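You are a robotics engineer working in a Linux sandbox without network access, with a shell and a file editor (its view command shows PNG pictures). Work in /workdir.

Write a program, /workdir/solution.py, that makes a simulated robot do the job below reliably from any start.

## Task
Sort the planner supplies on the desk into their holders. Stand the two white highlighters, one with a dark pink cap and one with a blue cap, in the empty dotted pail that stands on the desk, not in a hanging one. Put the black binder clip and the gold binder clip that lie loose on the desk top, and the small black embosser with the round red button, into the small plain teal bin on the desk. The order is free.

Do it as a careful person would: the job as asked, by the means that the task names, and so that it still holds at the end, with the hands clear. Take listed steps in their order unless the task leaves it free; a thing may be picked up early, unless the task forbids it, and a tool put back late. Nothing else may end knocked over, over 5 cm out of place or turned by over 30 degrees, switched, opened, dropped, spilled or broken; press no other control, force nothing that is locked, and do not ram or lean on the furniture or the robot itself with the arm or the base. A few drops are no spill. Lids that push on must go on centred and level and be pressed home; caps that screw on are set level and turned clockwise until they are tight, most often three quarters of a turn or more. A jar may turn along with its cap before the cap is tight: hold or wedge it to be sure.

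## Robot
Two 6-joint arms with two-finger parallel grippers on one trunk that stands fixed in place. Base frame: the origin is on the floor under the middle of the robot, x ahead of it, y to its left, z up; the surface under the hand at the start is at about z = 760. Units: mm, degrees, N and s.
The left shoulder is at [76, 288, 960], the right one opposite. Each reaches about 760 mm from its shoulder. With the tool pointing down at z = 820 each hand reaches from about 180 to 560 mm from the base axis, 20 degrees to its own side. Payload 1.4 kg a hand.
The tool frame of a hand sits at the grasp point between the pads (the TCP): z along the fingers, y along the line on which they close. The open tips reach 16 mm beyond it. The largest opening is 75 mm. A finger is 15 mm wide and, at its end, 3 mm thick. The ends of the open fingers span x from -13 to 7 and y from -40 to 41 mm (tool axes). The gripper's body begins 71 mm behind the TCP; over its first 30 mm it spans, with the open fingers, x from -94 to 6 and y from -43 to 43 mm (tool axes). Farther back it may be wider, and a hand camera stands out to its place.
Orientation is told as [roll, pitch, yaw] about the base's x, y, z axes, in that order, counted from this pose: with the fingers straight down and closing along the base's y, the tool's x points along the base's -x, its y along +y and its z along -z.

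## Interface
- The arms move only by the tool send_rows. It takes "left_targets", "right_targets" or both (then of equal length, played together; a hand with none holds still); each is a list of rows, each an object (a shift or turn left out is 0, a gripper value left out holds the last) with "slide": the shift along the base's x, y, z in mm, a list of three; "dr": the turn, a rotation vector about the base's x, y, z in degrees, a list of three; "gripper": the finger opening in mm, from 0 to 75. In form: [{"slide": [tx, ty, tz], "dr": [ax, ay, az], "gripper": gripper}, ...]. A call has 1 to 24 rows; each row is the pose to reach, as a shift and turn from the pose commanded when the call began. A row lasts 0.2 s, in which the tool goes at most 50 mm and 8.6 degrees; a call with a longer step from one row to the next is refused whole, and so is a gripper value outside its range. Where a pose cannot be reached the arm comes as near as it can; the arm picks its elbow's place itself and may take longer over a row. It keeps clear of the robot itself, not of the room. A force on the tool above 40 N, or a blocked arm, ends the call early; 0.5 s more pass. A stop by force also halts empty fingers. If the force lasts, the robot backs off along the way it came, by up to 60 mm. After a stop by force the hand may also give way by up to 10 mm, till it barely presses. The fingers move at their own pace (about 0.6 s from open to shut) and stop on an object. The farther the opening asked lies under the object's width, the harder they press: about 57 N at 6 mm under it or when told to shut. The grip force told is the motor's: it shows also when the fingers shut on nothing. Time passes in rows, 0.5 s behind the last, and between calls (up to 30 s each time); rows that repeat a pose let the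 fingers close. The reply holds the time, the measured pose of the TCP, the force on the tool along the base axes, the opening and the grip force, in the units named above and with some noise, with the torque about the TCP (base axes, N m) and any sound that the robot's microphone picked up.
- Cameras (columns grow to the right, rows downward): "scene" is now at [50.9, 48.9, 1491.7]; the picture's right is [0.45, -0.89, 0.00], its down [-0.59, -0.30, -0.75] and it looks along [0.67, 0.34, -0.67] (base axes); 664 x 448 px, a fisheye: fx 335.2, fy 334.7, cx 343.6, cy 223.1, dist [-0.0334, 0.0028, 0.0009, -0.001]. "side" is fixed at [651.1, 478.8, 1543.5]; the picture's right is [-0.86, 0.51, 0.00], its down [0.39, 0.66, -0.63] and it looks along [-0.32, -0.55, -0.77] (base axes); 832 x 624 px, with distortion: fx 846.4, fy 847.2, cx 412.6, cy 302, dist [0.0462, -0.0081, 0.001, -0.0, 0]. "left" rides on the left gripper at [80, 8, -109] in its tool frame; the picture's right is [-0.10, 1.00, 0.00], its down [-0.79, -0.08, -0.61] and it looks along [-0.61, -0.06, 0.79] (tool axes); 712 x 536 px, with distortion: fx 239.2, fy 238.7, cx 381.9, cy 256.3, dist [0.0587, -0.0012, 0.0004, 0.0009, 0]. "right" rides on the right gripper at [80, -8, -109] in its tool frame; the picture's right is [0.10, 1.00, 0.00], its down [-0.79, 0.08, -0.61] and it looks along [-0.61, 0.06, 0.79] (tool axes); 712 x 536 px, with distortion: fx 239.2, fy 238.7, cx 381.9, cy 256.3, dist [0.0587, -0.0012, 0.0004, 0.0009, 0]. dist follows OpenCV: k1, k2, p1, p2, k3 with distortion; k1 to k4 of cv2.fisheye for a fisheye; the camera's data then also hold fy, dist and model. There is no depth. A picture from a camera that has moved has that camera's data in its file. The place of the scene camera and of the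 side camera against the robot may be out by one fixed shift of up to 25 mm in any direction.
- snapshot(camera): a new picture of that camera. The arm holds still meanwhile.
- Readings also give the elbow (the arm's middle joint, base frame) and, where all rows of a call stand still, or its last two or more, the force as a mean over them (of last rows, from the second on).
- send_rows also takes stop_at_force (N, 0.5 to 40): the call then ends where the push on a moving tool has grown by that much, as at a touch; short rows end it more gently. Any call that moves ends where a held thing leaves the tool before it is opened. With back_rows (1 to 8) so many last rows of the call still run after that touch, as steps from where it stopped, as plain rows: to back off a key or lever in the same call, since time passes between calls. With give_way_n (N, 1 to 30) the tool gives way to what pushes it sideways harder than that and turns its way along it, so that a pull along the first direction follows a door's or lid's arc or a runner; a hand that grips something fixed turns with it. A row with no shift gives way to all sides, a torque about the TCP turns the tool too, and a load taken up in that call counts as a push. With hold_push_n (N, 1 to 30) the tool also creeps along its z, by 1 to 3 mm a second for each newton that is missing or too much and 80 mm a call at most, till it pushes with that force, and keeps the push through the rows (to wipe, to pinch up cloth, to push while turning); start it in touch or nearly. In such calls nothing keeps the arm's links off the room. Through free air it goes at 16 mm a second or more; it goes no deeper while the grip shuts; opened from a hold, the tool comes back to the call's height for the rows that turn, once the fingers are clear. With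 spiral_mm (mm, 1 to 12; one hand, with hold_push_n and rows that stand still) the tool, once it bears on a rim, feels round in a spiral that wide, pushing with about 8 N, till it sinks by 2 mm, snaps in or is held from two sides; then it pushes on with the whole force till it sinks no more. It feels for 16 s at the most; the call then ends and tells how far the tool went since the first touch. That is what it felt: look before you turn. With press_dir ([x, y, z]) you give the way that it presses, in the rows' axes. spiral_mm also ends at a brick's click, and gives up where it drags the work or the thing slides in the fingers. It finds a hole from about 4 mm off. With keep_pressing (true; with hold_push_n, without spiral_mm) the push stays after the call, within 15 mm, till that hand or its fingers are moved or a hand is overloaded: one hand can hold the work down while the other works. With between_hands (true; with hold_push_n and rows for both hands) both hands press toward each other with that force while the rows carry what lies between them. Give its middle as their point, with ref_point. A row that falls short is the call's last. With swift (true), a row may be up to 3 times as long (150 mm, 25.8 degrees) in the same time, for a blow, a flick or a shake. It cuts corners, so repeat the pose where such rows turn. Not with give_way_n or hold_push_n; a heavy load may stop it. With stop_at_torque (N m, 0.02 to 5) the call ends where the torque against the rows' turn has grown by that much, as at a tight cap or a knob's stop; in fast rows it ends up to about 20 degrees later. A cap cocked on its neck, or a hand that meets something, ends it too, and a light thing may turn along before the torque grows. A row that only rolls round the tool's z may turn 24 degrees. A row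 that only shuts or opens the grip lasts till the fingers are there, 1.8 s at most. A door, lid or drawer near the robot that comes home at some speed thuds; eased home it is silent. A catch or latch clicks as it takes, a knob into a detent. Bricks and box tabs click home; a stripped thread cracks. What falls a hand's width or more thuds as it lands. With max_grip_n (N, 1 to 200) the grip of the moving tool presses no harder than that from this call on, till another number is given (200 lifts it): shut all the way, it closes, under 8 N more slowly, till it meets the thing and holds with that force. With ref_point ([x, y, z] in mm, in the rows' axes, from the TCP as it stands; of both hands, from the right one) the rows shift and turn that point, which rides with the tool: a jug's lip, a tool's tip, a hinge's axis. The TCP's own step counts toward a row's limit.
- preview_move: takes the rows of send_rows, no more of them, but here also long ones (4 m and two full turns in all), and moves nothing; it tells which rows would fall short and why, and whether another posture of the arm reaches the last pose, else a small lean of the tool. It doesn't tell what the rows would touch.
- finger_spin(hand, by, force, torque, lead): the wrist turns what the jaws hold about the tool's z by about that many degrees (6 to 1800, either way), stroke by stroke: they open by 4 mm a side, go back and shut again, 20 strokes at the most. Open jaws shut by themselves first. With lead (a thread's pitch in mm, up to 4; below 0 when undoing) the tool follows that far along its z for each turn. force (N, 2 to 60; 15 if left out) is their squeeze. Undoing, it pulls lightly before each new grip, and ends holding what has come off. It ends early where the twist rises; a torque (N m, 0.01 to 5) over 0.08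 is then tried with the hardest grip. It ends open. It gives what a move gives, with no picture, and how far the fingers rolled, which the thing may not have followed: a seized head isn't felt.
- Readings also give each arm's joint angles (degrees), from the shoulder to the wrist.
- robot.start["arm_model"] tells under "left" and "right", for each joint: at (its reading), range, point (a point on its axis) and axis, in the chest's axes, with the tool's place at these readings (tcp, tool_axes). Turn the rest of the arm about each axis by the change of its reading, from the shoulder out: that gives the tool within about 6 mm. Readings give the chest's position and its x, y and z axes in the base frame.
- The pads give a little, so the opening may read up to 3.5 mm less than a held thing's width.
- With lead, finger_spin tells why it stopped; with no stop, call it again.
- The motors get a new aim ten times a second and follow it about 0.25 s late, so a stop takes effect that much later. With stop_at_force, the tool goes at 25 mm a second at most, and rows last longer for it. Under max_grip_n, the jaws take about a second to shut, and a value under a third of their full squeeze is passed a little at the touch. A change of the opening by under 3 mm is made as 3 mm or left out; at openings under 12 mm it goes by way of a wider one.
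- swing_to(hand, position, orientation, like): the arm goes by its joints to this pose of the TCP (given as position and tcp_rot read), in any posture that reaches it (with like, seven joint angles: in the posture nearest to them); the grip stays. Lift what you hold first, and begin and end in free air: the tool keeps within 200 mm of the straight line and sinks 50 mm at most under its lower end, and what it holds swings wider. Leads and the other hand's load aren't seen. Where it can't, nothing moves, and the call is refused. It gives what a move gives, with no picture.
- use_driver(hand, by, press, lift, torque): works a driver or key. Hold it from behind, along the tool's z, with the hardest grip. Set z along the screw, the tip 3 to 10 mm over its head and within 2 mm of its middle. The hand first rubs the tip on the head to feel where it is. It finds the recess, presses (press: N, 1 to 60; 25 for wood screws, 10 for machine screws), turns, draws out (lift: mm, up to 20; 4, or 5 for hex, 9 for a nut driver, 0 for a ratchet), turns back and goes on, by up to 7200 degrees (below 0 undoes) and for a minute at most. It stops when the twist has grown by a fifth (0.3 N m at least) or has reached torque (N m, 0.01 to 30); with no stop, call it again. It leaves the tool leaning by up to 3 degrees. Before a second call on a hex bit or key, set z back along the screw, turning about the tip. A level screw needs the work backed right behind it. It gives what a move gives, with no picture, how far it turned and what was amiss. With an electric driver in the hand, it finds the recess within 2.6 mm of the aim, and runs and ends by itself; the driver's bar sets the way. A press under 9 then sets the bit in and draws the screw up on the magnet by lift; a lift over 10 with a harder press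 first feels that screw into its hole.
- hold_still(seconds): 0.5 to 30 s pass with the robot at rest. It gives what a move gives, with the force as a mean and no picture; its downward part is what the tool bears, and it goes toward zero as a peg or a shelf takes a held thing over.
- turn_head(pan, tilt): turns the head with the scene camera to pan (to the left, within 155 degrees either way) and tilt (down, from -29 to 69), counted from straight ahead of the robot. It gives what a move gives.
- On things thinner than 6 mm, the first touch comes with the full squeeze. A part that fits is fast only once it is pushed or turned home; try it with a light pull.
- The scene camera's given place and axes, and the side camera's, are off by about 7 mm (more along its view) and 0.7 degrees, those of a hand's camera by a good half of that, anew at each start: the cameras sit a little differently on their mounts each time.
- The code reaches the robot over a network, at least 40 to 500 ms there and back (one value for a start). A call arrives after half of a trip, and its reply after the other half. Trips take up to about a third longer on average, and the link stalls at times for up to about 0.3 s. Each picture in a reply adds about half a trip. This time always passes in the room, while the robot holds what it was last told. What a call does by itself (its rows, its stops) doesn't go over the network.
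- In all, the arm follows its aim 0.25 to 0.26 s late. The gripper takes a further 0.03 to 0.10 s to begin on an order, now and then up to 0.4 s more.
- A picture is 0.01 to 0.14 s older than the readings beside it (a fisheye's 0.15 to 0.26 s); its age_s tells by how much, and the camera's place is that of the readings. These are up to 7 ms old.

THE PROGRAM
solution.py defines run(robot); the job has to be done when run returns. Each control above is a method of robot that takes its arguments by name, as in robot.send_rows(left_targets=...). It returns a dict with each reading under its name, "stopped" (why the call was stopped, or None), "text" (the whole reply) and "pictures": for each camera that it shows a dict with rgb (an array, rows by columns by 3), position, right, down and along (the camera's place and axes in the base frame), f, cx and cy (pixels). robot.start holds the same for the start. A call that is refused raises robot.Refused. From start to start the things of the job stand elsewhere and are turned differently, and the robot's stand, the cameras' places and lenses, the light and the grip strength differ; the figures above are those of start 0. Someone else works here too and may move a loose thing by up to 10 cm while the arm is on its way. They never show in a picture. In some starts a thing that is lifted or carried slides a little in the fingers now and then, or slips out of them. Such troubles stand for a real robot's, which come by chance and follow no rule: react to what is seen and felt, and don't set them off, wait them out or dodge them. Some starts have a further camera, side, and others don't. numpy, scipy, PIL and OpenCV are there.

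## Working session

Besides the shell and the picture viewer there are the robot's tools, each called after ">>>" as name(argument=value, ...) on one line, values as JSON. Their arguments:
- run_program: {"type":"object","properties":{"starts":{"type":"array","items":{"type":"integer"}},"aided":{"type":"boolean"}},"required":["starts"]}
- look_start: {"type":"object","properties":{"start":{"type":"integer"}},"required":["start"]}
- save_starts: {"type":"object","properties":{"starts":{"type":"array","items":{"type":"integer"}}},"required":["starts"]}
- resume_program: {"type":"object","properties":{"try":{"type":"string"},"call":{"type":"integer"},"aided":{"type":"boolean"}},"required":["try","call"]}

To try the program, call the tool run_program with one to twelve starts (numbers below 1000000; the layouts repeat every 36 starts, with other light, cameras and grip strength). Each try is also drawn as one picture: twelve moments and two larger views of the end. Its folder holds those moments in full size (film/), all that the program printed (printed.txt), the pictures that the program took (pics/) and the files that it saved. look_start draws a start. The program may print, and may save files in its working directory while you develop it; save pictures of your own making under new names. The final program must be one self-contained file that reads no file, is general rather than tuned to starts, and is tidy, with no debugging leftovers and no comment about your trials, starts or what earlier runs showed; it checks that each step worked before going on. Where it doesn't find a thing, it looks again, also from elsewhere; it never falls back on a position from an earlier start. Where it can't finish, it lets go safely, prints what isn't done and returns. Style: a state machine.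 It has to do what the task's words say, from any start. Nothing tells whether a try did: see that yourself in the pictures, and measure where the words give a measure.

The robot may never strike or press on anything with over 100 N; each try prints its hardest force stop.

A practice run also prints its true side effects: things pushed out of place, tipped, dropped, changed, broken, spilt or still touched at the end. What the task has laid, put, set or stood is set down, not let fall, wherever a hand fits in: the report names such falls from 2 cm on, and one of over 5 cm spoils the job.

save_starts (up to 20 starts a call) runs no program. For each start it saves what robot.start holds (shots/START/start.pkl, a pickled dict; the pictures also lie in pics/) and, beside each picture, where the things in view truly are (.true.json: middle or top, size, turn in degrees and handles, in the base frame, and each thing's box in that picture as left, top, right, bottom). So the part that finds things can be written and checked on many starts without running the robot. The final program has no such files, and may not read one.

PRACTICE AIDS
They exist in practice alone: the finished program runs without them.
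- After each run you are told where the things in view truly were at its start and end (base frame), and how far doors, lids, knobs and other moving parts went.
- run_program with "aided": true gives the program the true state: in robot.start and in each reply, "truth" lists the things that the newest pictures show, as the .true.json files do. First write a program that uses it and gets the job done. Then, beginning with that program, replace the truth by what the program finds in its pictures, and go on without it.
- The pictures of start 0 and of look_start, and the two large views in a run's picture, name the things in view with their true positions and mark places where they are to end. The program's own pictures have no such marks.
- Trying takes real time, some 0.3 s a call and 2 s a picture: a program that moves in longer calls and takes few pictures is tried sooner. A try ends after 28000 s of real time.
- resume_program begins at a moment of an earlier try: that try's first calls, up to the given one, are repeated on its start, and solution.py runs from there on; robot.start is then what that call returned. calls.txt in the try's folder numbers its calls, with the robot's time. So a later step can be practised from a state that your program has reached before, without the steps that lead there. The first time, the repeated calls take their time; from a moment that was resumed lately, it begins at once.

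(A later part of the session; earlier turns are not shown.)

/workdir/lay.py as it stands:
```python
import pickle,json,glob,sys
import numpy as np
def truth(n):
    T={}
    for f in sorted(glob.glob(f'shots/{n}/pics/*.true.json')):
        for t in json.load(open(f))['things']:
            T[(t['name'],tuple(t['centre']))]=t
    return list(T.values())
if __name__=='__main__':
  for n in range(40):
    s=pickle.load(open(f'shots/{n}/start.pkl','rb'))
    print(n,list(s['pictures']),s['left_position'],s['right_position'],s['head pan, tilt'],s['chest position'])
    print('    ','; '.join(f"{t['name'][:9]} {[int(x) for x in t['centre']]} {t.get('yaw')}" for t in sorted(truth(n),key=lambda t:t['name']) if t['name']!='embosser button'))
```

```bash
cd /workdir && grep -ho '{"name": "[^"]*", "[a-z]*"' shots/*/pics/*.true.json | sort | uniq -c; cat shots/2/pics/000_scene.true.json; sed -i "s/            T\[(t/            if 'centre' in t: T[(t/" lay.py; python3 lay.py
```

```text
    136 {"name": "artificial succulent", "centre"
    320 {"name": "binder clip", "centre"
     12 {"name": "chipboard divider", "centre"
      4 {"name": "clear stamp box lid", "centre"
     12 {"name": "clip tray", "centre"
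    140 {"name": "dotted pail", "centre"
    140 {"name": "embosser button", "centre"
     64 {"name": "felt pen", "centre"
    160 {"name": "flower embosser", "centre"
     20 {"name": "foil press heat dial", "centre"
     48 {"name": "foil press power button", "centre"
     44 {"name": "foil press reverse button", "centre"
     56 {"name": "foil press", "centre"
    328 {"name": "highlighter", "centre"
      4 {"name": "journal card box lid", "centre"
      4 {"name": "journal card box", "centre"
      4 {"name": "label pad", "centre"
     20 {"name": "memo pad", "centre"
    160 {"name": "mini bin", "centre"
     16 {"name": "note block", "centre"
     16 {"name": "note holder", "centre"
     12 {"name": "page flag box lid", "centre"
     12 {"name": "page flag box", "centre"
     84 {"name": "third dotted pail", "top"
    144 {"name": "washi tape roll", "centre"
{"time_s": 0.0, "things": [{"name": "highlighter", "centre": [401.0, -131.0, 766.0], "size": [135.0, 13.0, 13.0], "yaw": 78.0, "tilt": 0, "foot_top_z": [760.0, 773.0], "box": [333, 163, 391, 169]}, {"name": "third dotted pail", "top": [547.0, -58.0, 764.0], "size": [52.0, 52.0], "yaw": -113.0}, {"name": "highlighter", "centre": [337.0, -37.0, 766.0], "size": [135.0, 13.0, 13.0], "yaw": -75.0, "tilt": 0, "foot_top_z": [760.0, 773.0], "box": [299, 184, 356, 214]}, {"name": "flower embosser", "centre": [499.0, 89.0, 770.0], "size": [54.0, 44.0, 21.0], "yaw": -167.0, "tilt": 0, "foot_top_z": [760.0, 781.0], "box": [250, 137, 276, 164]}, {"name": "mini bin", "centre": [450.0, 236.0, 790.0], "size": [100.0, 85.0, 60.0], "yaw": 89.0, "tilt": 0, "foot_top_z": [760.0, 820.0], "box": [180, 153, 227, 199]}, {"name": "binder clip", "centre": [419.0, 43.0, 768.0], "size": [25.0, 30.0, 16.0], "yaw": -86.0, "tilt": 0, "foot_top_z":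 [760.0, 776.0], "box": [280, 167, 292, 182]}, {"name": "binder clip", "centre": [355.0, 176.0, 768.0], "size": [25.0, 30.0, 16.0], "yaw": -29.0, "tilt": 0, "foot_top_z": [760.0, 776.0], "box": [226, 206, 241, 217]}, {"name": "felt pen", "centre": [489.0, -494.0, 821.0], "size": [145.0, 10.0, 10.0], "yaw": -93.0, "tilt": 0, "foot_top_z": [816.0, 826.0], "box": [462, 95, 511, 112]}, {"name": "embosser button", "centre": [496.0, 88.0, 801.0], "handles": [[497.0, 88.0, 816.0]], "moves": "slides", "axis": [0.0, 0.0, -1.0], "now": -0.0, "shut_open": [0.0, 7.0], "box": [252, 133, 269, 154]}, {"name": "foil press", "centre": [518.0, -499.0, 792.0], "size": [546.0, 188.0, 65.0], "yaw": -90.0, "tilt": 0, "foot_top_z": [760.0, 825.0], "box": [376, 60, 558, 159]}, {"name": "washi tape roll", "centre": [450.0, 330.0, 767.0], "size": [44.0, 44.0, 15.0], "yaw": -90.0, "tilt": 0, "foot_top_z": [760.0, 775.0]}, {"name": "artificial succulent", "centre": [595.0, 147.0, 827.0], "size": [90.0, 90.0, 135.0], "yaw": -90.0, "tilt": 0, "foot_top_z": [760.0, 895.0], "box": [212, 87, 257, 143]}, {"name": "foil press power button", "centre": [472.0, -677.0, 818.0], "handles": [[472.0, -677.0, 819.0]], "moves": "slides", "axis": [0.0, 0.0, -1.0], "now": -0.0, "shut_open": [0.0, 2.0]}, {"name": "dotted pail", "centre": [547.0, -58.0, 845.0], "size": [106.0, 93.0, 170.0], "yaw": -113.0, "tilt": 0, "foot_top_z": [760.0, 930.0], "box": [291, 77, 339, 136]}, {"name": "foil press reverse button", "centre": [472.0, -727.0, 818.0], "handles": [[472.0, -727.0, 819.0]], "moves": "slides", "axis": [0.0, 0.0, -1.0], "now": -0.0, "shut_open": [0.0, 2.0]}, {"name": "memo pad", "centre": [710.0, 145.0, 1014.0], "size": [150.0, 100.0, 5.0], "yaw": -88.0, "tilt": 0, "foot_top_z": [1012.0, 1017.0], "box": [186, 8,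 248, 46]}]}0 ['scene', 'right', 'left', 'side'] [246.1, 115.9, 1033.7] [292.7, -155.2, 1011.3] [26.8, 41.7] [-0.1, 0.2, 959.9]
     artificia [595, 147, 827] -90.0; binder cl [340, 132, 768] 93.0; binder cl [298, 62, 768] -137.0; dotted pa [577, -151, 845] -82.0; felt pen [489, -494, 821] -93.0; flower em [561, -33, 770] 179.0; highlight [407, -20, 766] 93.0; highlight [344, -89, 766] 93.0; mini bin [449, 159, 790] -150.0; washi tap [450, 330, 767] -90.0
1 ['scene', 'right', 'left', 'side'] [255.2, 100.3, 1011.0] [259.1, -88.2, 1011.3] [17.9, 46.1] [0.2, 0.0, 959.8]
     artificia [645, 197, 827] -90.0; binder cl [563, 67, 768] 109.0; binder cl [503, 70, 768] -107.0; dotted pa [533, -92, 845] 112.0; flower em [655, 82, 770] -102.0; highlight [430, -18, 766] -83.0; highlight [372, -165, 766] 136.0; mini bin [400, 281, 790] 35.0; washi tap [500, 380, 767] -90.0
2 ['scene', 'right', 'left', 'side'] [291.4, 160.0, 1011.7] [278.0, -440.4, 1008.0] [-13.1, 68.8] [-0.0, 0.1, 960.0]
     artificia [595, 147, 827] -90.0; binder cl [419, 43, 768] -86.0; binder cl [355, 176, 768] -29.0; dotted pa [547, -58, 845] -113.0; felt pen [489, -494, 821] -93.0; flower em [499, 89, 770] -167.0; foil pres [518, -499, 792] -90.0; foil pres [472, -677, 818] None; foil pres [472, -727, 818] None; highlight [401, -131, 766] 78.0; highlight [337, -37, 766] -75.0; memo pad [710, 145, 1014] -88.0; mini bin [450, 236, 790] 89.0; washi tap [450, 330, 767] -90.0
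3 ['scene', 'right', 'left', 'side'] [265.0, 68.0, 1011.9] [300.9, -152.7, 1014.7] [-23.5, 63.9] [-0.2, 0.0, 960.0]
     artificia [645, 97, 827] -90.0; binder cl [367, 52, 768] 170.0; binder cl [540, 53, 768] 32.0; dotted pa [541, -179, 845] -168.0; flower em [609, -10, 770] 107.0; highlight [382, -234, 766] -15.0; highlight [394, -63, 766] 154.0; mini bin [478, 169, 790] -5.0; washi tap [500, 280, 767] -90.0
4 ['scene', 'right', 'left', 'side'] [252.5, 101.5, 1011.9] [299.4, -147.0, 1011.9] [32.7, 59.9] [-0.0, 0.1, 959.9]
     artificia [645, 147, 827] -90.0; binder cl [515, 35, 768] 90.0; binder cl [518, 120, 768] 57.0; dotted pa [550, -134, 845] 19.0; flower em [611, -31, 770] 83.0; highlight [405, -1, 766] -146.0; highlight [385, -199, 766] -14.0; mini bin [344, 206, 790] 4.0; washi tap [500, 330, 767] -90.0
5 ['scene', 'right', 'left', 'side'] [294.3, 154.3, 1011.5] [267.5, -453.5, 1010.6] [-3.3, 64.2] [0.1, 0.2, 959.9]
     artificia [695, 147, 827] -90.0; binder cl [609, 103, 768] 171.0; binder cl [567, 113, 768] -3.0; felt pen [589, -494, 821] -93.0; flower em [623, 5, 770] 46.0; foil pres [618, -499, 792] -90.0; highlight [423, -153, 766] 145.0; highlight [454, -5, 766] 118.0; mini bin [433, 210, 790] 100.0; washi tap [550, 330, 767] -90.0
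6 ['scene', 'right', 'left', 'side'] [259.4, 82.0, 1010.9] [305.4, -134.5, 1011.5] [-14.3, 65.7] [-0.1, -0.2, 960.0]
     artificia [645, 97, 827] -90.0; binder cl [521, 68, 768] 53.0; binder cl [461, -73, 768] 14.0; dotted pa [599, -136, 845] 28.0; flower em [602, -16, 770] -111.0; highlight [377, -116, 766] 58.0; highlight [376, -20, 766] -8.0; mini bin [470, 178, 790] -11.0; washi tap [500, 280, 767] -90.0
7 ['scene', 'right', 'left', 'side'] [288.6, 168.7, 1012.8] [270.6, -451.0, 1009.1] [4.1, 41.5] [-0.1, 0.0, 960.0]
     artificia [645, 147, 827] -90.0; binder cl [373, 94, 768] -134.0; binder cl [370, 172, 768] -68.0; felt pen [539, -494, 821] -93.0; flower em [579, 61, 770] 93.0; foil pres [568, -499, 792] -90.0; foil pres [522, -677, 818] None; foil pres [522, -727, 818] None; highlight [461, -109, 766] 94.0; highlight [396, -46, 766] 117.0; mini bin [460, 119, 790] -83.0
8 ['scene', 'right', 'left', 'side'] [307.8, 248.2, 1011.1] [291.1, -422.0, 1008.1] [10.8, 37.5] [0.0, -0.1, 960.1]
     artificia [645, 197, 827] -90.0; binder cl [565, 159, 768] -39.0; binder cl [354, 230, 768] -144.0; chipboard [565, 496, 761] -92.0; felt pen [539, -444, 821] -93.0; flower em [639, 27, 770] 125.0; foil pres [568, -449, 792] -90.0; foil pres [614, -654, 821] None; foil pres [522, -627, 818] None; foil pres [522, -677, 818] None; highlight [376, -51, 766] 47.0; highlight [404, 111, 766] 155.0; mini bin [490, 282, 790] -3.0; washi tap [500, 380, 767] -90.0
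9 ['scene', 'right', 'left', 'side'] [304.3, 134.5, 1011.9] [303.4, -146.7, 1014.8] [13.6, 59.6] [-0.1, 0.1, 960.1]
     artificia [695, 97, 827] -90.0; binder cl [573, 34, 768] -16.0; binder cl [423, 4, 768] -2.0; dotted pa [567, -168, 845] 16.0; flower em [692, 2, 770] -106.0; highlight [570, -37, 766] 172.0; highlight [441, -102, 766] 70.0; mini bin [566, 139, 790] -8.0; washi tap [550, 280, 767] -90.0
10 ['scene', 'right', 'left', 'side'] [264.2, 72.3, 1011.5] [279.0, -182.1, 1011.3] [-0.6, 47.4] [0.0, -0.1, 960.0]
     binder cl [552, -95, 768] -149.0; binder cl [390, 11, 768] -127.0; dotted pa [671, -118, 845] -5.0; flower em [661, -2, 770] 1.0; highlight [448, -41, 766] -96.0; highlight [408, -187, 766] -113.0; mini bin [427, 121, 790] 100.0; washi tap [550, 280, 767] -90.0
11 ['scene', 'right', 'left', 'side'] [254.2, 98.9, 1011.6] [259.0, -457.2, 1031.5] [-0.8, 68.8] [-0.1, 0.1, 960.1]
     artificia [645, 147, 827] -90.0; binder cl [555, 77, 768] 18.0; binder cl [389, 7, 768] 69.0; dotted pa [531, -36, 845] -168.0; felt pen [539, -494, 821] -93.0; flower em [649, 15, 770] 61.0; foil pres [568, -499, 792] -90.0; foil pres [522, -677, 818] None; foil pres [522, -727, 818] None; highlight [437, -176, 766] 1.0; highlight [381, -90, 766] 49.0; mini bin [404, 234, 790] 102.0; washi tap [500, 330, 767] -90.0
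12 ['scene', 'right', 'left', 'side'] [306.2, 299.6, 1010.3] [260.8, -294.5, 1010.7] [-53.2, 53.0] [-0.1, -0.1, 960.0]
     artificia [560, -281, 827] -135.0; binder cl [328, -304, 768] -128.0; binder cl [308, -118, 768] 154.0; clip tray [530, -497, 951] -135.0; dotted pa [375, -419, 845] -119.0; flower em [477, -333, 770] -156.0; highlight [276, -280, 766] -127.0; highlight [305, -192, 766] -142.0; highlight [455, -584, 941] -45.0; label pad [520, -541, 1089] -133.0; mini bin [475, -96, 790] -5.0; note bloc [576, -417, 949] -135.0; note hold [575, -416, 944] -135.0; page flag [502, -523, 1102] -140.0; page flag [502, -523, 1109] -140.0
13 ['scene', 'right', 'left', 'side'] [263.8, 68.9, 1011.9] [288.5, -168.4, 1011.3] [-28.8, 68.8] [0.2, 0.0, 960.0]
     binder cl [491, -12, 768] -166.0; binder cl [436, 89, 768] 26.0; dotted pa [642, -181, 845] 121.0; flower em [619, -35, 770] -48.0; highlight [514, -158, 766] 80.0; highlight [424, -65, 766] -113.0; mini bin [573, 129, 790] 78.0; washi tap [550, 280, 767] -90.0
14 ['scene', 'right', 'left', 'side'] [282.7, 181.4, 1010.8] [267.0, -59.5, 1011.4] [4.4, 68.8] [0.1, -0.0, 959.9]
     artificia [595, 147, 827] -90.0; binder cl [455, 176, 768] -177.0; binder cl [488, 61, 768] -11.0; chipboard [515, 446, 761] -92.0; dotted pa [515, -53, 845] 156.0; flower em [623, 76, 770] -90.0; highlight [367, 22, 766] -120.0; highlight [345, -179, 766] 68.0; memo pad [710, 145, 1014] -88.0; mini bin [335, 221, 790] 145.0; note bloc [702, 62, 949] -90.0; note hold [701, 62, 944] -90.0; washi tap [450, 330, 767] -90.0
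15 ['scene', 'right', 'left', 'side'] [260.8, 78.3, 1012.0] [283.2, -174.5, 1011.0] [29.8, 46.1] [0.1, -0.1, 960.0]
     artificia [595, 97, 827] -90.0; binder cl [396, 69, 768] 24.0; binder cl [303, -8, 768] -161.0; dotted pa [494, -197, 845] 106.0; flower em [609, -45, 770] -150.0; highlight [386, -171, 766] 95.0; highlight [323, -126, 766] 83.0; mini bin [370, 179, 790] 102.0; washi tap [450, 280, 767] -90.0
16 ['scene', 'right', 'left', 'side'] [294.4, 155.1, 1011.2] [303.2, -137.1, 1011.2] [-21.7, 40.9] [-0.0, 0.0, 959.8]
     artificia [645, 147, 827] -90.0; binder cl [389, -15, 768] -8.0; binder cl [371, 86, 768] 103.0; dotted pa [553, -124, 845] 123.0; flower em [623, 19, 770] -95.0; highlight [481, 58, 766] -103.0; highlight [397, -150, 766] -72.0; mini bin [473, 223, 790] 60.0; washi tap [500, 330, 767] -90.0
17 ['scene', 'right', 'left', 'side'] [253.0, 98.8, 1011.7] [302.9, -138.4, 1011.7] [-7.2, 68.8] [-0.1, -0.2, 960.1]
     binder cl [561, 65, 768] -150.0; binder cl [433, 195, 768] -63.0; dotted pa [657, -92, 845] -153.0; flower em [649, 54, 770] 66.0; highlight [446, -185, 766] -29.0; highlight [437, -28, 766] 99.0; mini bin [547, 233, 790] -95.0; washi tap [550, 330, 767] -90.0
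18 ['scene', 'right', 'left', 'side'] [255.4, 100.3, 1011.5] [265.7, -456.3, 1009.7] [22.2, 68.8] [-0.1, -0.1, 960.0]
     artificia [645, 147, 827] -90.0; binder cl [542, 109, 768] -107.0; binder cl [438, 105, 768] 6.0; felt pen [539, -494, 821] -93.0; flower em [642, 10, 770] 44.0; foil pres [568, -499, 792] -90.0; foil pres [522, -727, 818] None; highlight [529, -106, 766] 90.0; highlight [399, -105, 766] -64.0; mini bin [367, 189, 790] 10.0; washi tap [500, 330, 767] -90.0
19 ['scene', 'right', 'left', 'side'] [252.9, 101.0, 1011.4] [268.8, -451.7, 1009.2] [-18.7, 63.3] [-0.1, -0.0, 960.0]
     artificia [595, 147, 827] -90.0; binder cl [536, 64, 768] 29.0; binder cl [400, 102, 768] -66.0; dotted pa [532, -48, 845] -64.0; felt pen [489, -494, 821] -93.0; flower em [616, 62, 770] 13.0; foil pres [518, -499, 792] -90.0; foil pres [564, -704, 821] None; foil pres [472, -677, 818] None; foil pres [472, -727, 818] None; highlight [431, -74, 766] 84.0; highlight [330, -169, 766] -71.0; mini bin [340, 220, 790] -73.0; washi tap [450, 330, 767] -90.0
20 ['scene', 'right', 'left', 'side'] [259.1, 83.6, 1011.3] [255.9, -466.8, 1009.8] [2.3, 58.8] [0.1, 0.2, 960.0]
     artificia [595, 97, 827] -90.0; binder cl [386, -2, 768] -129.0; binder cl [453, 66, 768] 152.0; dotted pa [541, -63, 845] 2.0; felt pen [489, -544, 821] -93.0; flower em [623, 26, 770] -90.0; foil pres [518, -549, 792] -90.0; foil pres [472, -727, 818] None; foil pres [472, -777, 818] None; highlight [530, -197, 766] -26.0; highlight [301, -76, 766] 95.0; mini bin [356, 146, 790] -128.0; washi tap [450, 280, 767] -90.0
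21 ['scene', 'right', 'left', 'side'] [301.7, 143.1, 1011.8] [254.6, -100.1, 1011.9] [20.1, 42.2] [-0.2, -0.0, 960.0]
     artificia [645, 197, 827] -90.0; binder cl [387, 19, 768] -61.0; binder cl [519, 94, 768] 134.0; dotted pa [533, -4, 845] 98.0; flower em [664, 99, 770] 105.0; highlight [443, 16, 766] 87.0; highlight [392, -129, 766] 51.0; mini bin [497, 222, 790] 59.0; washi tap [500, 380, 767] -90.0
22 ['scene', 'right', 'left', 'side'] [254.3, 96.9, 1011.9] [266.6, -455.2, 1009.3] [-15.7, 59.4] [-0.1, -0.0, 959.8]
     binder cl [396, 61, 768] -68.0; binder cl [458, 31, 768] 23.0; felt pen [589, -494, 821] -93.0; flower em [710, 52, 770] 49.0; foil pres [618, -499, 792] -90.0; foil pres [572, -677, 818] None; highlight [531, -85, 766] 89.0; highlight [487, -119, 766] -87.0; mini bin [474, 231, 790] 177.0; washi tap [550, 330, 767] -90.0
23 ['scene', 'right', 'left', 'side'] [306.9, 131.5, 1011.1] [255.8, -95.6, 1012.5] [-15.9, 67.0] [-0.1, 0.2, 960.1]
     artificia [645, 147, 827] -90.0; binder cl [576, -45, 768] -96.0; binder cl [469, 56, 768] -143.0; dotted pa [475, -95, 845] -35.0; flower em [649, 60, 770] -7.0; highlight [372, -39, 766] 89.0; highlight [410, -203, 766] -3.0; mini bin [418, 201, 790] -65.0; washi tap [500, 330, 767] -90.0
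24 ['scene', 'right', 'left', 'side'] [285.1, 170.6, 1011.5] [283.9, -429.0, 1007.7] [42.5, 48.6] [-0.0, -0.1, 960.2]
     artificia [645, 197, 827] -90.0; binder cl [443, 83, 768] -40.0; binder cl [348, 177, 768] 84.0; dotted pa [562, -81, 845] -140.0; felt pen [539, -444, 821] -93.0; flower em [574, 82, 770] -109.0; foil pres [568, -449, 792] -90.0; foil pres [614, -654, 821] None; foil pres [522, -627, 818] None; foil pres [522, -677, 818] None; highlight [463, 27, 766] -7.0; highlight [377, -54, 766] -147.0; mini bin [452, 263, 790] 86.0; washi tap [500, 380, 767] -90.0
25 ['scene', 'right', 'left', 'side'] [300.7, 147.4, 1011.6] [275.7, -443.4, 1008.1] [14.5, 67.5] [-0.1, 0.1, 960.2]
     artificia [645, 197, 827] -90.0; binder cl [460, 81, 768] -127.0; binder cl [468, 165, 768] 19.0; dotted pa [615, -96, 845] 28.0; felt pen [539, -444, 821] -93.0; flower em [618, 19, 770] -8.0; foil pres [568, -449, 792] -90.0; foil pres [614, -654, 821] None; foil pres [522, -627, 818] None; highlight [506, -84, 766] -88.0; highlight [409, -48, 766] -103.0; mini bin [430, 275, 790] 18.0; washi tap [500, 380, 767] -90.0
26 ['scene', 'right', 'left', 'side'] [252.2, 101.9, 1011.6] [306.9, -130.4, 1011.6] [-27.1, 68.7] [0.1, 0.0, 960.1]
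     artificia [645, 147, 827] -90.0; binder cl [543, 5, 768] -97.0; binder cl [423, 33, 768] -106.0; dotted pa [610, -139, 845] 31.0; flower em [541, 137, 770] -36.0; highlight [491, -23, 766] 93.0; highlight [417, -111, 766] 105.0; mini bin [415, 203, 790] -50.0; washi tap [500, 330, 767] -90.0
27 ['scene', 'right', 'left', 'side'] [258.3, 83.5, 1011.7] [301.8, -139.1, 1011.4] [-9.6, 66.9] [0.1, 0.1, 960.2]
     artificia [645, 97, 827] -90.0; binder cl [415, 133, 768] -115.0; binder cl [347, 166, 768] 59.0; dotted pa [549, -198, 845] 27.0; flower em [623, -27, 770] 46.0; highlight [360, -123, 766] 90.0; highlight [416, -85, 766] -83.0; mini bin [519, 59, 790] 101.0; washi tap [500, 280, 767] -90.0
28 ['scene', 'right', 'left', 'side'] [302.0, 144.7, 1011.3] [280.4, -437.2, 1008.9] [39.5, 68.8] [0.0, -0.1, 960.0]
     artificia [645, 197, 827] -90.0; binder cl [422, 95, 768] 128.0; binder cl [398, 193, 768] 23.0; dotted pa [584, -59, 845] -105.0; felt pen [539, -444, 821] -93.0; flower em [606, 61, 770] -48.0; foil pres [568, -449, 792] -90.0; foil pres [614, -654, 821] None; foil pres [522, -627, 818] None; foil pres [522, -677, 818] None; highlight [494, -55, 766] -95.0; highlight [362, -27, 766] -44.0; mini bin [529, 197, 790] -168.0; washi tap [500, 380, 767] -90.0
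29 ['scene', 'right', 'left', 'side'] [261.5, 82.9, 1011.7] [290.3, -158.9, 1010.9] [-17.0, 54.2] [-0.0, 0.0, 960.2]
     artificia [595, 97, 827] -90.0; binder cl [316, 87, 768] -128.0; binder cl [456, 26, 768] -150.0; clip tray [726, -77, 951] -90.0; dotted pa [496, -194, 845] 16.0; flower em [605, -24, 770] 125.0; highlight [436, -69, 766] 158.0; highlight [334, -194, 766] -32.0; memo pad [710, 95, 1014] -88.0; mini bin [485, 137, 790] 84.0; note bloc [702, 12, 949] -90.0; note hold [701, 12, 944] -90.0; page flag [725, -115, 1102] -95.0; page flag [725, -115, 1109] -95.0; washi tap [450, 280, 767] -90.0
30 ['scene', 'right', 'left', 'side'] [303.3, 144.0, 1011.9] [280.3, -436.1, 1009.0] [-0.2, 68.8] [-0.0, -0.2, 959.8]
     artificia [645, 147, 827] -90.0; binder cl [462, 83, 768] 115.0; binder cl [520, 74, 768] 101.0; dotted pa [623, -65, 845] 179.0; felt pen [539, -494, 821] -93.0; flower em [554, 152, 770] 63.0; foil pres [568, -499, 792] -90.0; foil pres [522, -677, 818] None; foil pres [522, -727, 818] None; highlight [483, -45, 766] 133.0; highlight [354, -16, 766] -81.0; mini bin [377, 237, 790] 137.0; washi tap [500, 330, 767] -90.0
31 ['scene', 'right', 'left', 'side'] [305.2, 298.1, 1009.1] [239.6, -359.1, 1010.3] [-20.1, 43.7] [-0.1, -0.1, 960.1]
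     binder cl [398, -281, 768] 54.0; binder cl [275, -244, 768] 112.0; clear sta [422, -691, 948] -135.0; clip tray [565, -532, 951] -135.0; dotted pa [419, -448, 845] -89.0; flower em [482, -298, 770] -98.0; highlight [345, -362, 766] 55.0; highlight [261, -323, 766] 39.0; highlight [491, -619, 941] -45.0; journal c [419, -687, 963] -134.0; journal c [419, -687, 972] -134.0; mini bin [465, -74, 790] 63.0; page flag [538, -559, 1102] -140.0; page flag [538, -559, 1109] -140.0
32 ['scene', 'right', 'left', 'side'] [253.0, 99.7, 1011.5] [302.5, -138.3, 1011.5] [14.4, 63.4] [0.1, -0.1, 959.9]
     artificia [645, 97, 827] -90.0; binder cl [381, -11, 768] -51.0; binder cl [532, 43, 768] 173.0; dotted pa [566, -169, 845] 53.0; flower em [592, -61, 770] -4.0; highlight [432, -156, 766] -82.0; highlight [349, -189, 766] -107.0; mini bin [391, 184, 790] -78.0; washi tap [500, 280, 767] -90.0
33 ['scene', 'right', 'left', 'side'] [242.2, 123.7, 1032.7] [299.6, -143.6, 1011.3] [17.7, 48.9] [0.1, -0.1, 960.0]
     binder cl [524, 78, 768] 153.0; binder cl [463, 50, 768] -78.0; dotted pa [645, -146, 845] -95.0; flower em [638, -7, 770] 163.0; highlight [524, -77, 766] -54.0; highlight [418, -158, 766] -121.0; mini bin [518, 212, 790] 128.0
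34 ['scene', 'right', 'left', 'side'] [304.7, 133.0, 1012.0] [295.0, -154.5, 1011.5] [7.1, 68.8] [0.0, -0.0, 960.0]
     artificia [645, 147, 827] -90.0; binder cl [349, 73, 768] 162.0; binder cl [342, -14, 768] -105.0; dotted pa [504, -109, 845] -167.0; flower em [650, 57, 770] 103.0; highlight [507, 22, 766] 8.0; highlight [352, -202, 766] 103.0; mini bin [393, 189, 790] -150.0; washi tap [500, 330, 767] -90.0
35 ['scene', 'right', 'left', 'side'] [287.4, 170.5, 1011.1] [265.2, -65.4, 1011.4] [15.0, 68.8] [0.1, -0.1, 960.1]
     artificia [645, 197, 827] -90.0; binder cl [435, 136, 768] 8.0; binder cl [338, 228, 768] -157.0; dotted pa [548, -92, 845] 158.0; flower em [650, 27, 770] -66.0; highlight [516, -4, 766] 3.0; highlight [433, 80, 766] 4.0; mini bin [528, 254, 790] -91.0; washi tap [500, 380, 767] -90.0
36 ['scene', 'right', 'left', 'side'] [294.7, 160.6, 1011.3] [257.9, -87.6, 1010.8] [31.1, 65.2] [0.0, 0.0, 959.8]
     artificia [595, 147, 827] -90.0; binder cl [340, 132, 768] 93.0; binder cl [298, 62, 768] -137.0; chipboard [515, 446, 761] -92.0; dotted pa [577, -151, 845] -82.0; flower em [561, -33, 770] 179.0; highlight [407, -20, 766] 93.0; highlight [344, -89, 766] 93.0; memo pad [710, 145, 1014] -88.0; mini bin [449, 159, 790] -150.0; note bloc [702, 62, 949] -90.0; note hold [701, 62, 944] -90.0; washi tap [450, 330, 767] -90.0
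37 ['scene', 'right', 'left', 'side'] [299.2, 151.6, 1011.4] [302.8, -137.4, 1011.1] [9.1, 40.8] [0.1, 0.0, 960.0]
     artificia [645, 197, 827] -90.0; binder cl [563, 66, 768] 109.0; binder cl [503, 70, 768] -107.0; dotted pa [533, -92, 845] 112.0; felt pen [539, -444, 821] -93.0; flower em [655, 82, 770] -102.0; highlight [430, -18, 766] -83.0; highlight [372, -165, 766] 136.0; mini bin [400, 281, 790] 35.0; washi tap [500, 380, 767] -90.0
38 ['scene', 'right', 'left', 'side'] [287.4, 167.8, 1011.6] [277.3, -440.2, 1008.1] [-11.3, 47.2] [0.1, -0.0, 959.9]
     artificia [595, 147, 827] -90.0; binder cl [419, 43, 768] -86.0; binder cl [355, 176, 768] -29.0; dotted pa [547, -58, 845] -113.0; felt pen [489, -494, 821] -93.0; flower em [499, 89, 770] -167.0; foil pres [518, -499, 792] -90.0; foil pres [472, -677, 818] None; foil pres [472, -727, 818] None; highlight [401, -131, 766] 78.0; highlight [337, -37, 766] -75.0; memo pad [710, 145, 1014] -88.0; mini bin [450, 236, 790] 89.0; washi tap [450, 330, 767] -90.0
39 ['scene', 'right', 'left', 'side'] [263.3, 73.9, 1011.7] [284.2, -173.5, 1011.1] [-12.1, 68.8] [0.0, -0.1, 960.0]
     artificia [645, 97, 827] -90.0; binder cl [367, 52, 768] 170.0; binder cl [540, 53, 768] 32.0; dotted pa [541, -179, 845] -168.0; flower em [609, -10, 770] 107.0; highlight [382, -234, 766] -15.0; highlight [394, -63, 766] 154.0; mini bin [478, 169, 790] -5.0; washi tap [500, 280, 767] -90.0
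```

```bash
cd /workdir && mkdir -p v && cat > mont.py <<'E'
import cv2,sys,numpy as np
def mont(files,out,cols,scale=1.0,labels=None):
    ims=[cv2.imread(f) if isinstance(f,str) else f for f in files]
    h=max(i.shape[0] for i in ims);w=max(i.shape[1] for i in ims)
    rows=(len(ims)+cols-1)//cols
    M=np.zeros((rows*h,cols*w,3),np.uint8)
    for k,i in enumerate(ims):
        r,c=divmod(k,cols);M[r*h:r*h+i.shape[0],c*w:c*w+i.shape[1]]=i
        lab=labels[k] if labels else (files[k][-34:] if isinstance(files[k],str) else '')
        cv2.putText(M,lab,(c*w+5,r*h+18),0,0.55,(0,255,255),1)
    M=cv2.resize(M,None,fx=scale,fy=scale,interpolation=cv2.INTER_AREA if scale<1 else cv2.INTER_CUBIC)
    cv2.imwrite(out,M)
if __name__=='__main__':
    mont(sys.argv[4:],sys.argv[1],int(sys.argv[2]),float(sys.argv[3]))
E
python3 mont.py v/a.png 3 0.75 shots/{1,9,11,12,20,31}/pics/000_side.png; python3 mont.py v/b.png 3 1 shots/{1,9,11,12,20,31}/pics/000_scene.png
```

```text
(no output)
```

View /workdir/v/a.png

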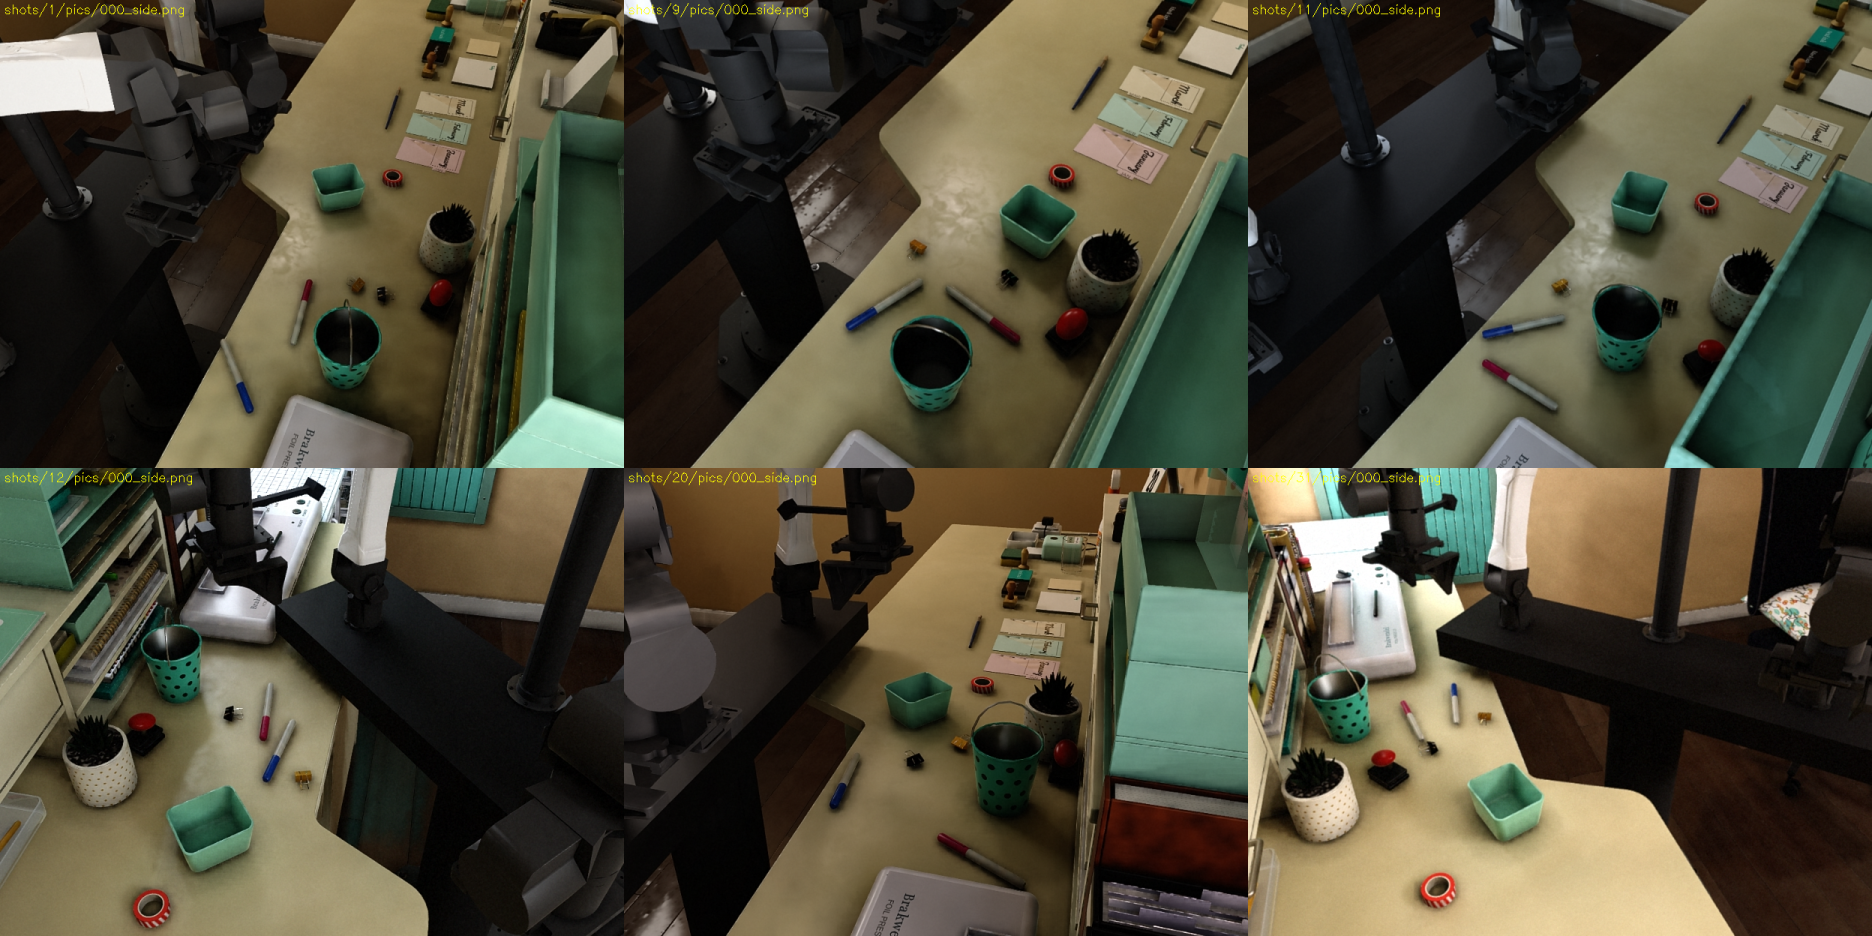

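View /workdir/v/b.png

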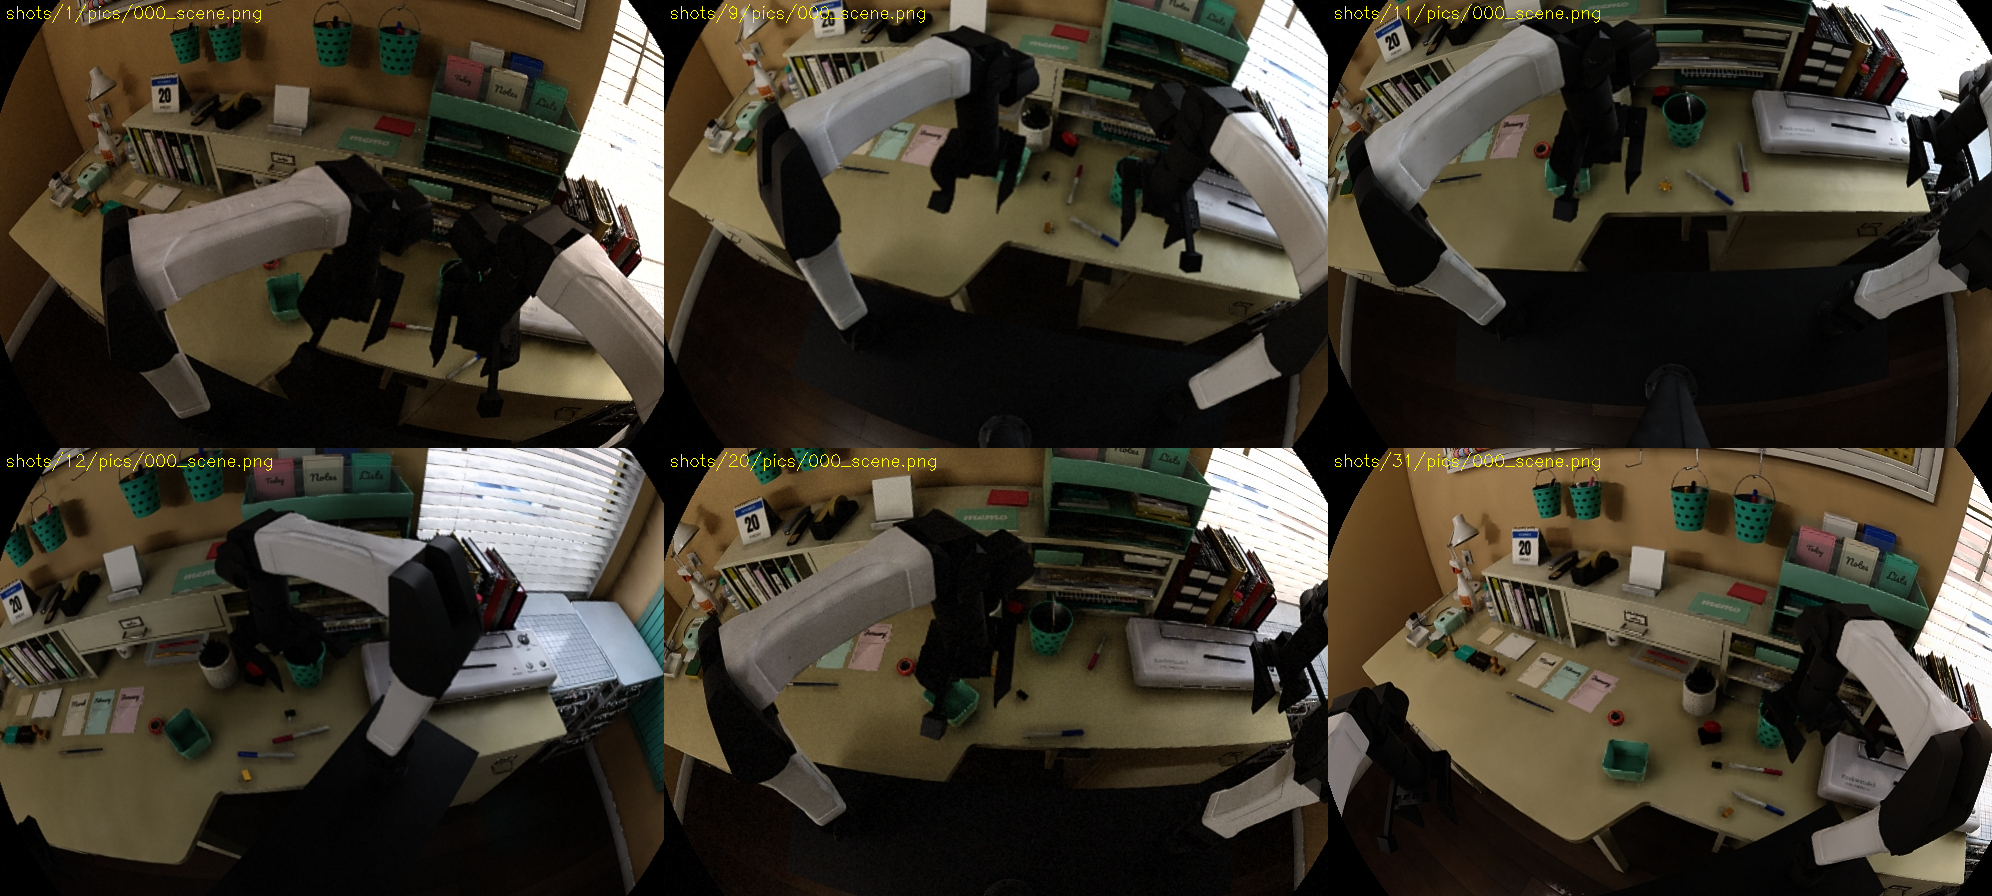

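```bash
cd /workdir && cat > geo.py <<'E'
import numpy as np,cv2
from scipy.spatial.transform import Rotation as Rot
def proj(p,X,pos=None,R=None):
    X=np.atleast_2d(np.array(X,float))
    if R is None: R=np.array([p['right'],p['down'],p['along']]).T
    if pos is None: pos=np.array(p['position'])
    c=(X-pos)@R
    d=p['dist']
    if p['model']=='fisheye':
        r=np.hypot(c[:,0],c[:,1]);th=np.arctan2(r,c[:,2]);td=th*(1+d[0]*th**2+d[1]*th**4+d[2]*th**6+d[3]*th**8)
        x=c[:,0]/r*td;y=c[:,1]/r*td
    else:
        a=c[:,0]/c[:,2];b=c[:,1]/c[:,2];r2=a*a+b*b;k=1+d[0]*r2+d[1]*r2**2+d[4]*r2**3
        x=a*k+2*d[2]*a*b+d[3]*(r2+2*a*a);y=b*k+d[2]*(r2+2*b*b)+2*d[3]*a*b
    return np.c_[p['f']*x+p['cx'],p['fy']*y+p['cy']]
E
cat > err.py <<'E'
import pickle,json,numpy as np
from geo import *
from scipy.optimize import least_squares
np.set_printoptions(precision=1,suppress=True,linewidth=200)
def corners(t):
    s=np.array(t['size'])/2;R=Rot.from_euler('z',t['yaw'],degrees=True).as_matrix()
    return np.array([[a,b,c] for a in(-1,1) for b in (-1,1) for c in (-1,1)])*s@R.T+t['centre']
for n in range(0,16):
    s=pickle.load(open(f'shots/{n}/start.pkl','rb'))
    for cam in ['left','right','scene']:
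        p=s['pictures'][cam];T=[t for t in json.load(open(f'shots/{n}/pics/000_{cam}.true.json'))['things'] if 'box' in t and 'size' in t and 'centre' in t and t['name'] in('highlighter','binder clip','felt pen','flower embosser','washi tape roll')]
        if len(T)<4: continue
        R0=np.array([p['right'],p['down'],p['along']]).T
        def res(v):
            R=Rot.from_rotvec(np.radians(v[:3])).as_matrix()@R0;o=[]
            for t in T:
                q=proj(p,corners(t),p['position']+v[3:],R);b=np.array(t['box'],float)
                o+=list((q.min(0)+q.max(0))/2-(b[:2]+b[2:])/2)
            return np.r_[o,v[3:]/15]
        r=least_squares(res,np.zeros(6))
        print(n,cam,len(T),'rot',r.x[:3],'pos',r.x[3:],'rms0 %.1f rms %.1f'%(np.sqrt(np.mean(res(np.zeros(6))[:-3]**2)),np.sqrt(np.mean(r.fun[:-3]**2))),p['rgb'].shape,p['f'],p['cx'],p['cy'])
E
python3 err.py
```

```text
0 left 7 rot [ 2.1 -0.5  0. ] pos [ -1.6 -21.2  -2.5] rms0 4.6 rms 2.2 (536, 712, 3) 239.2 381.9 256.3
0 right 7 rot [ 2.1 -4.8 -2.8] pos [-17.7  12.3  -5.9] rms0 14.0 rms 0.3 (536, 712, 3) 239.2 381.9 256.3
0 scene 7 rot [ 0.2 -0.6 -0. ] pos [  2.2   4.  -16.2] rms0 2.5 rms 0.5 (448, 664, 3) 335.2 343.6 223.1
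1 left 6 rot [ 1.7  0.4 -1.8] pos [-0.8  7.2  3.5] rms0 4.4 rms 0.7 (536, 712, 3) 239.2 381.9 256.3
1 right 6 rot [ 0.4 -1.3  0.8] pos [-20.8   0.9  13.4] rms0 7.2 rms 1.4 (536, 712, 3) 239.2 381.9 256.3
1 scene 4 rot [-0.6 -1.1  0.8] pos [-9.7 -0.5 -5.3] rms0 2.2 rms 1.2 (448, 664, 3) 335.2 343.6 223.1
2 left 7 rot [ 0.9 -4.2 -1.3] pos [-15.8  17.9 -15.8] rms0 9.6 rms 2.3 (536, 712, 3) 239.2 381.9 256.3
2 right 5 rot [ 0.   0.4 -2.9] pos [-9.5 -2.7  3.2] rms0 10.0 rms 0.8 (536, 712, 3) 239.2 381.9 256.3
2 scene 6 rot [ 0.9  0.6 -0. ] pos [  6.3   5.5 -12.8] rms0 5.6 rms 0.3 (448, 664, 3) 335.2 343.6 223.1
3 left 6 rot [ 0.1 -1.4  1.9] pos [-3.5 -2.8  0.6] rms0 5.6 rms 0.4 (536, 712, 3) 239.2 381.9 256.3
3 right 5 rot [-1.4  1.7  0.1] pos [7.5 2.5 3.1] rms0 4.9 rms 0.9 (536, 712, 3) 239.2 381.9 256.3
3 scene 5 rot [ 0.4  0.3 -0.4] pos [-4.2  4.4  2.5] rms0 2.6 rms 0.4 (448, 664, 3) 335.2 343.6 223.1
4 left 6 rot [1.  4.4 0.4] pos [14.6 12.   2.6] rms0 12.3 rms 2.0 (536, 712, 3) 239.2 381.9 256.3
4 right 5 rot [-0.7  2.7  0.5] pos [ 7.1 -7.3 -4.8] rms0 10.0 rms 1.0 (536, 712, 3) 239.2 381.9 256.3
4 scene 5 rot [-0.8 -1.  -0.1] pos [-11.   -3.8   0.5] rms0 4.4 rms 0.6 (448, 664, 3) 335.2 343.6 223.1
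5 left 6 rot [-0.4 -2.8  0.2] pos [-12.5  -8.2 -13.1] rms0 5.0 rms 1.3 (536, 712, 3) 239.2 381.9 256.3
5 right 7 rot [ 1.2 -1.7  0.4] pos [ 17.1 -16.2 -11.7] rms0 9.7 rms 1.3 (536, 712, 3) 239.2 381.9 256.3
5 scene 6 rot [0.6 0.5 0.2] pos [-4.   0.9 -8. ] rms0 5.0 rms 0.6 (448, 664, 3) 335.2 343.6 223.1
6 left 6 rot [-4.6 -1.4  1. ] pos [-11.5  -4.8   5.5] rms0 13.2 rms 1.3 (536, 712, 3) 239.2 381.9 256.3
6 right 5 rot [-4.4 -2.5  2.9] pos [-7.4  8.9 -6.7] rms0 6.7 rms 0.4 (536, 712, 3) 239.2 381.9 256.3
6 scene 5 rot [-0.4 -0.5  0.3] pos [  4.5   3.3 -14.7] rms0 1.4 rms 0.3 (448, 664, 3) 335.2 343.6 223.1
7 left 6 rot [-0.4  1.7 -0.7] pos [  6.7  21.2 -25.4] rms0 15.2 rms 1.2 (536, 712, 3) 239.2 381.9 256.3
7 right 5 rot [ 1.1 -1.7 -3.5] pos [-7.7 12.1 -9.9] rms0 12.1 rms 0.4 (536, 712, 3) 239.2 381.9 256.3
7 scene 6 rot [-0.5 -0.5  0.1] pos [-2.4 -4.2 -9.8] rms0 3.1 rms 0.6 (448, 664, 3) 335.2 343.6 223.1
8 left 5 rot [-2.4 -0.5 -0.6] pos [ -2.6  15.  -17.4] rms0 6.2 rms 1.4 (536, 712, 3) 239.2 381.9 256.3
8 right 5 rot [ 0.4  0.  -0.8] pos [-3.  -3.9  3. ] rms0 4.6 rms 3.7 (536, 712, 3) 239.2 381.9 256.3
8 scene 7 rot [ 0.7 -0.7  0. ] pos [-10.3  -2.6  -5.2] rms0 2.2 rms 1.2 (448, 664, 3) 335.2 343.6 223.1
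9 left 4 rot [ 0.5 -0.1  0.5] pos [-1.1  2.4 -2.3] rms0 3.6 rms 0.2 (536, 712, 3) 239.2 381.9 256.3
9 right 5 rot [ 0.6 -1.6  3.4] pos [-7.5 -2.6 -7.5] rms0 9.1 rms 0.3 (536, 712, 3) 239.2 381.9 256.3
9 scene 5 rot [-0.9  1.   0.1] pos [ 1.5  1.7 -4.8] rms0 4.8 rms 0.3 (448, 664, 3) 335.2 343.6 223.1
10 left 4 rot [2.2 0.4 0.6] pos [5.3 2.7 0.2] rms0 8.8 rms 0.3 (536, 712, 3) 239.2 381.9 256.3
10 right 6 rot [ 0.4 -1.1 -1.3] pos [  0.4   0.2 -13.1] rms0 5.0 rms 2.5 (536, 712, 3) 239.2 381.9 256.3
10 scene 6 rot [-1.3  0.3  0.2] pos [1.4 9.6 0.6] rms0 1.8 rms 0.3 (448, 664, 3) 335.2 343.6 223.1
11 left 7 rot [ 2.7 -3.5 -3.8] pos [ -6.    2.9 -11.2] rms0 8.1 rms 0.6 (536, 712, 3) 239.2 381.9 256.3
11 right 6 rot [-0.4 -4.6 -5.7] pos [-17.2  -2.6 -13. ] rms0 29.6 rms 2.5 (536, 712, 3) 239.2 381.9 256.3
11 scene 6 rot [ 0.6 -0.8  0.4] pos [-0.5 -7.8 -8.3] rms0 2.0 rms 0.5 (448, 664, 3) 335.2 343.6 223.1
12 left 4 rot [-6.7 20.1 -6.4] pos [157.2 137.8   7.3] rms0 41.1 rms 4.8 (536, 712, 3) 239.2 381.9 256.3
12 right 6 rot [ 1.4 -1.  -4.8] pos [-6.1 10.1 -3.1] rms0 8.8 rms 0.7 (536, 712, 3) 239.2 381.9 256.3
12 scene 5 rot [-0.1  0.2 -0.3] pos [-16.9  12.2   0.9] rms0 6.0 rms 0.6 (448, 664, 3) 335.2 343.6 223.1
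13 left 5 rot [ 6.5 -5.   9.2] pos [ -2.6 -77.2 -50.6] rms0 12.1 rms 4.7 (536, 712, 3) 239.2 381.9 256.3
13 right 6 rot [ 2.1 -1.  -1.5] pos [-6.9 22.2  5.8] rms0 13.2 rms 1.7 (536, 712, 3) 239.2 381.9 256.3
13 scene 6 rot [-1.7  1.   0. ] pos [  9.   17.7 -29.2] rms0 7.3 rms 1.0 (448, 664, 3) 335.2 343.6 223.1
14 left 6 rot [ 2.8  0.2 -2.7] pos [-0.7 -1.2  2.4] rms0 6.5 rms 1.4 (536, 712, 3) 239.2 381.9 256.3
14 right 6 rot [-0.4 -0.2  4.1] pos [ 1.6 -0.3  0.9] rms0 8.9 rms 0.6 (536, 712, 3) 239.2 381.9 256.3
14 scene 6 rot [ 0.4  0.7 -0. ] pos [-0.3 -6.5  4.6] rms0 2.2 rms 0.6 (448, 664, 3) 335.2 343.6 223.1
15 left 6 rot [ 0.2 -1.6 -0.3] pos [-10.9   0.3  -3.7] rms0 1.2 rms 0.4 (536, 712, 3) 239.2 381.9 256.3
15 right 6 rot [-2.7 -0.  -0.1] pos [-1.5  6.  -1.3] rms0 8.2 rms 0.6 (536, 712, 3) 239.2 381.9 256.3
15 scene 6 rot [-0.6  0.6  0.4] pos [-3.6  4.1 -4. ] rms0 4.0 rms 0.3 (448, 664, 3) 335.2 343.6 223.1
```

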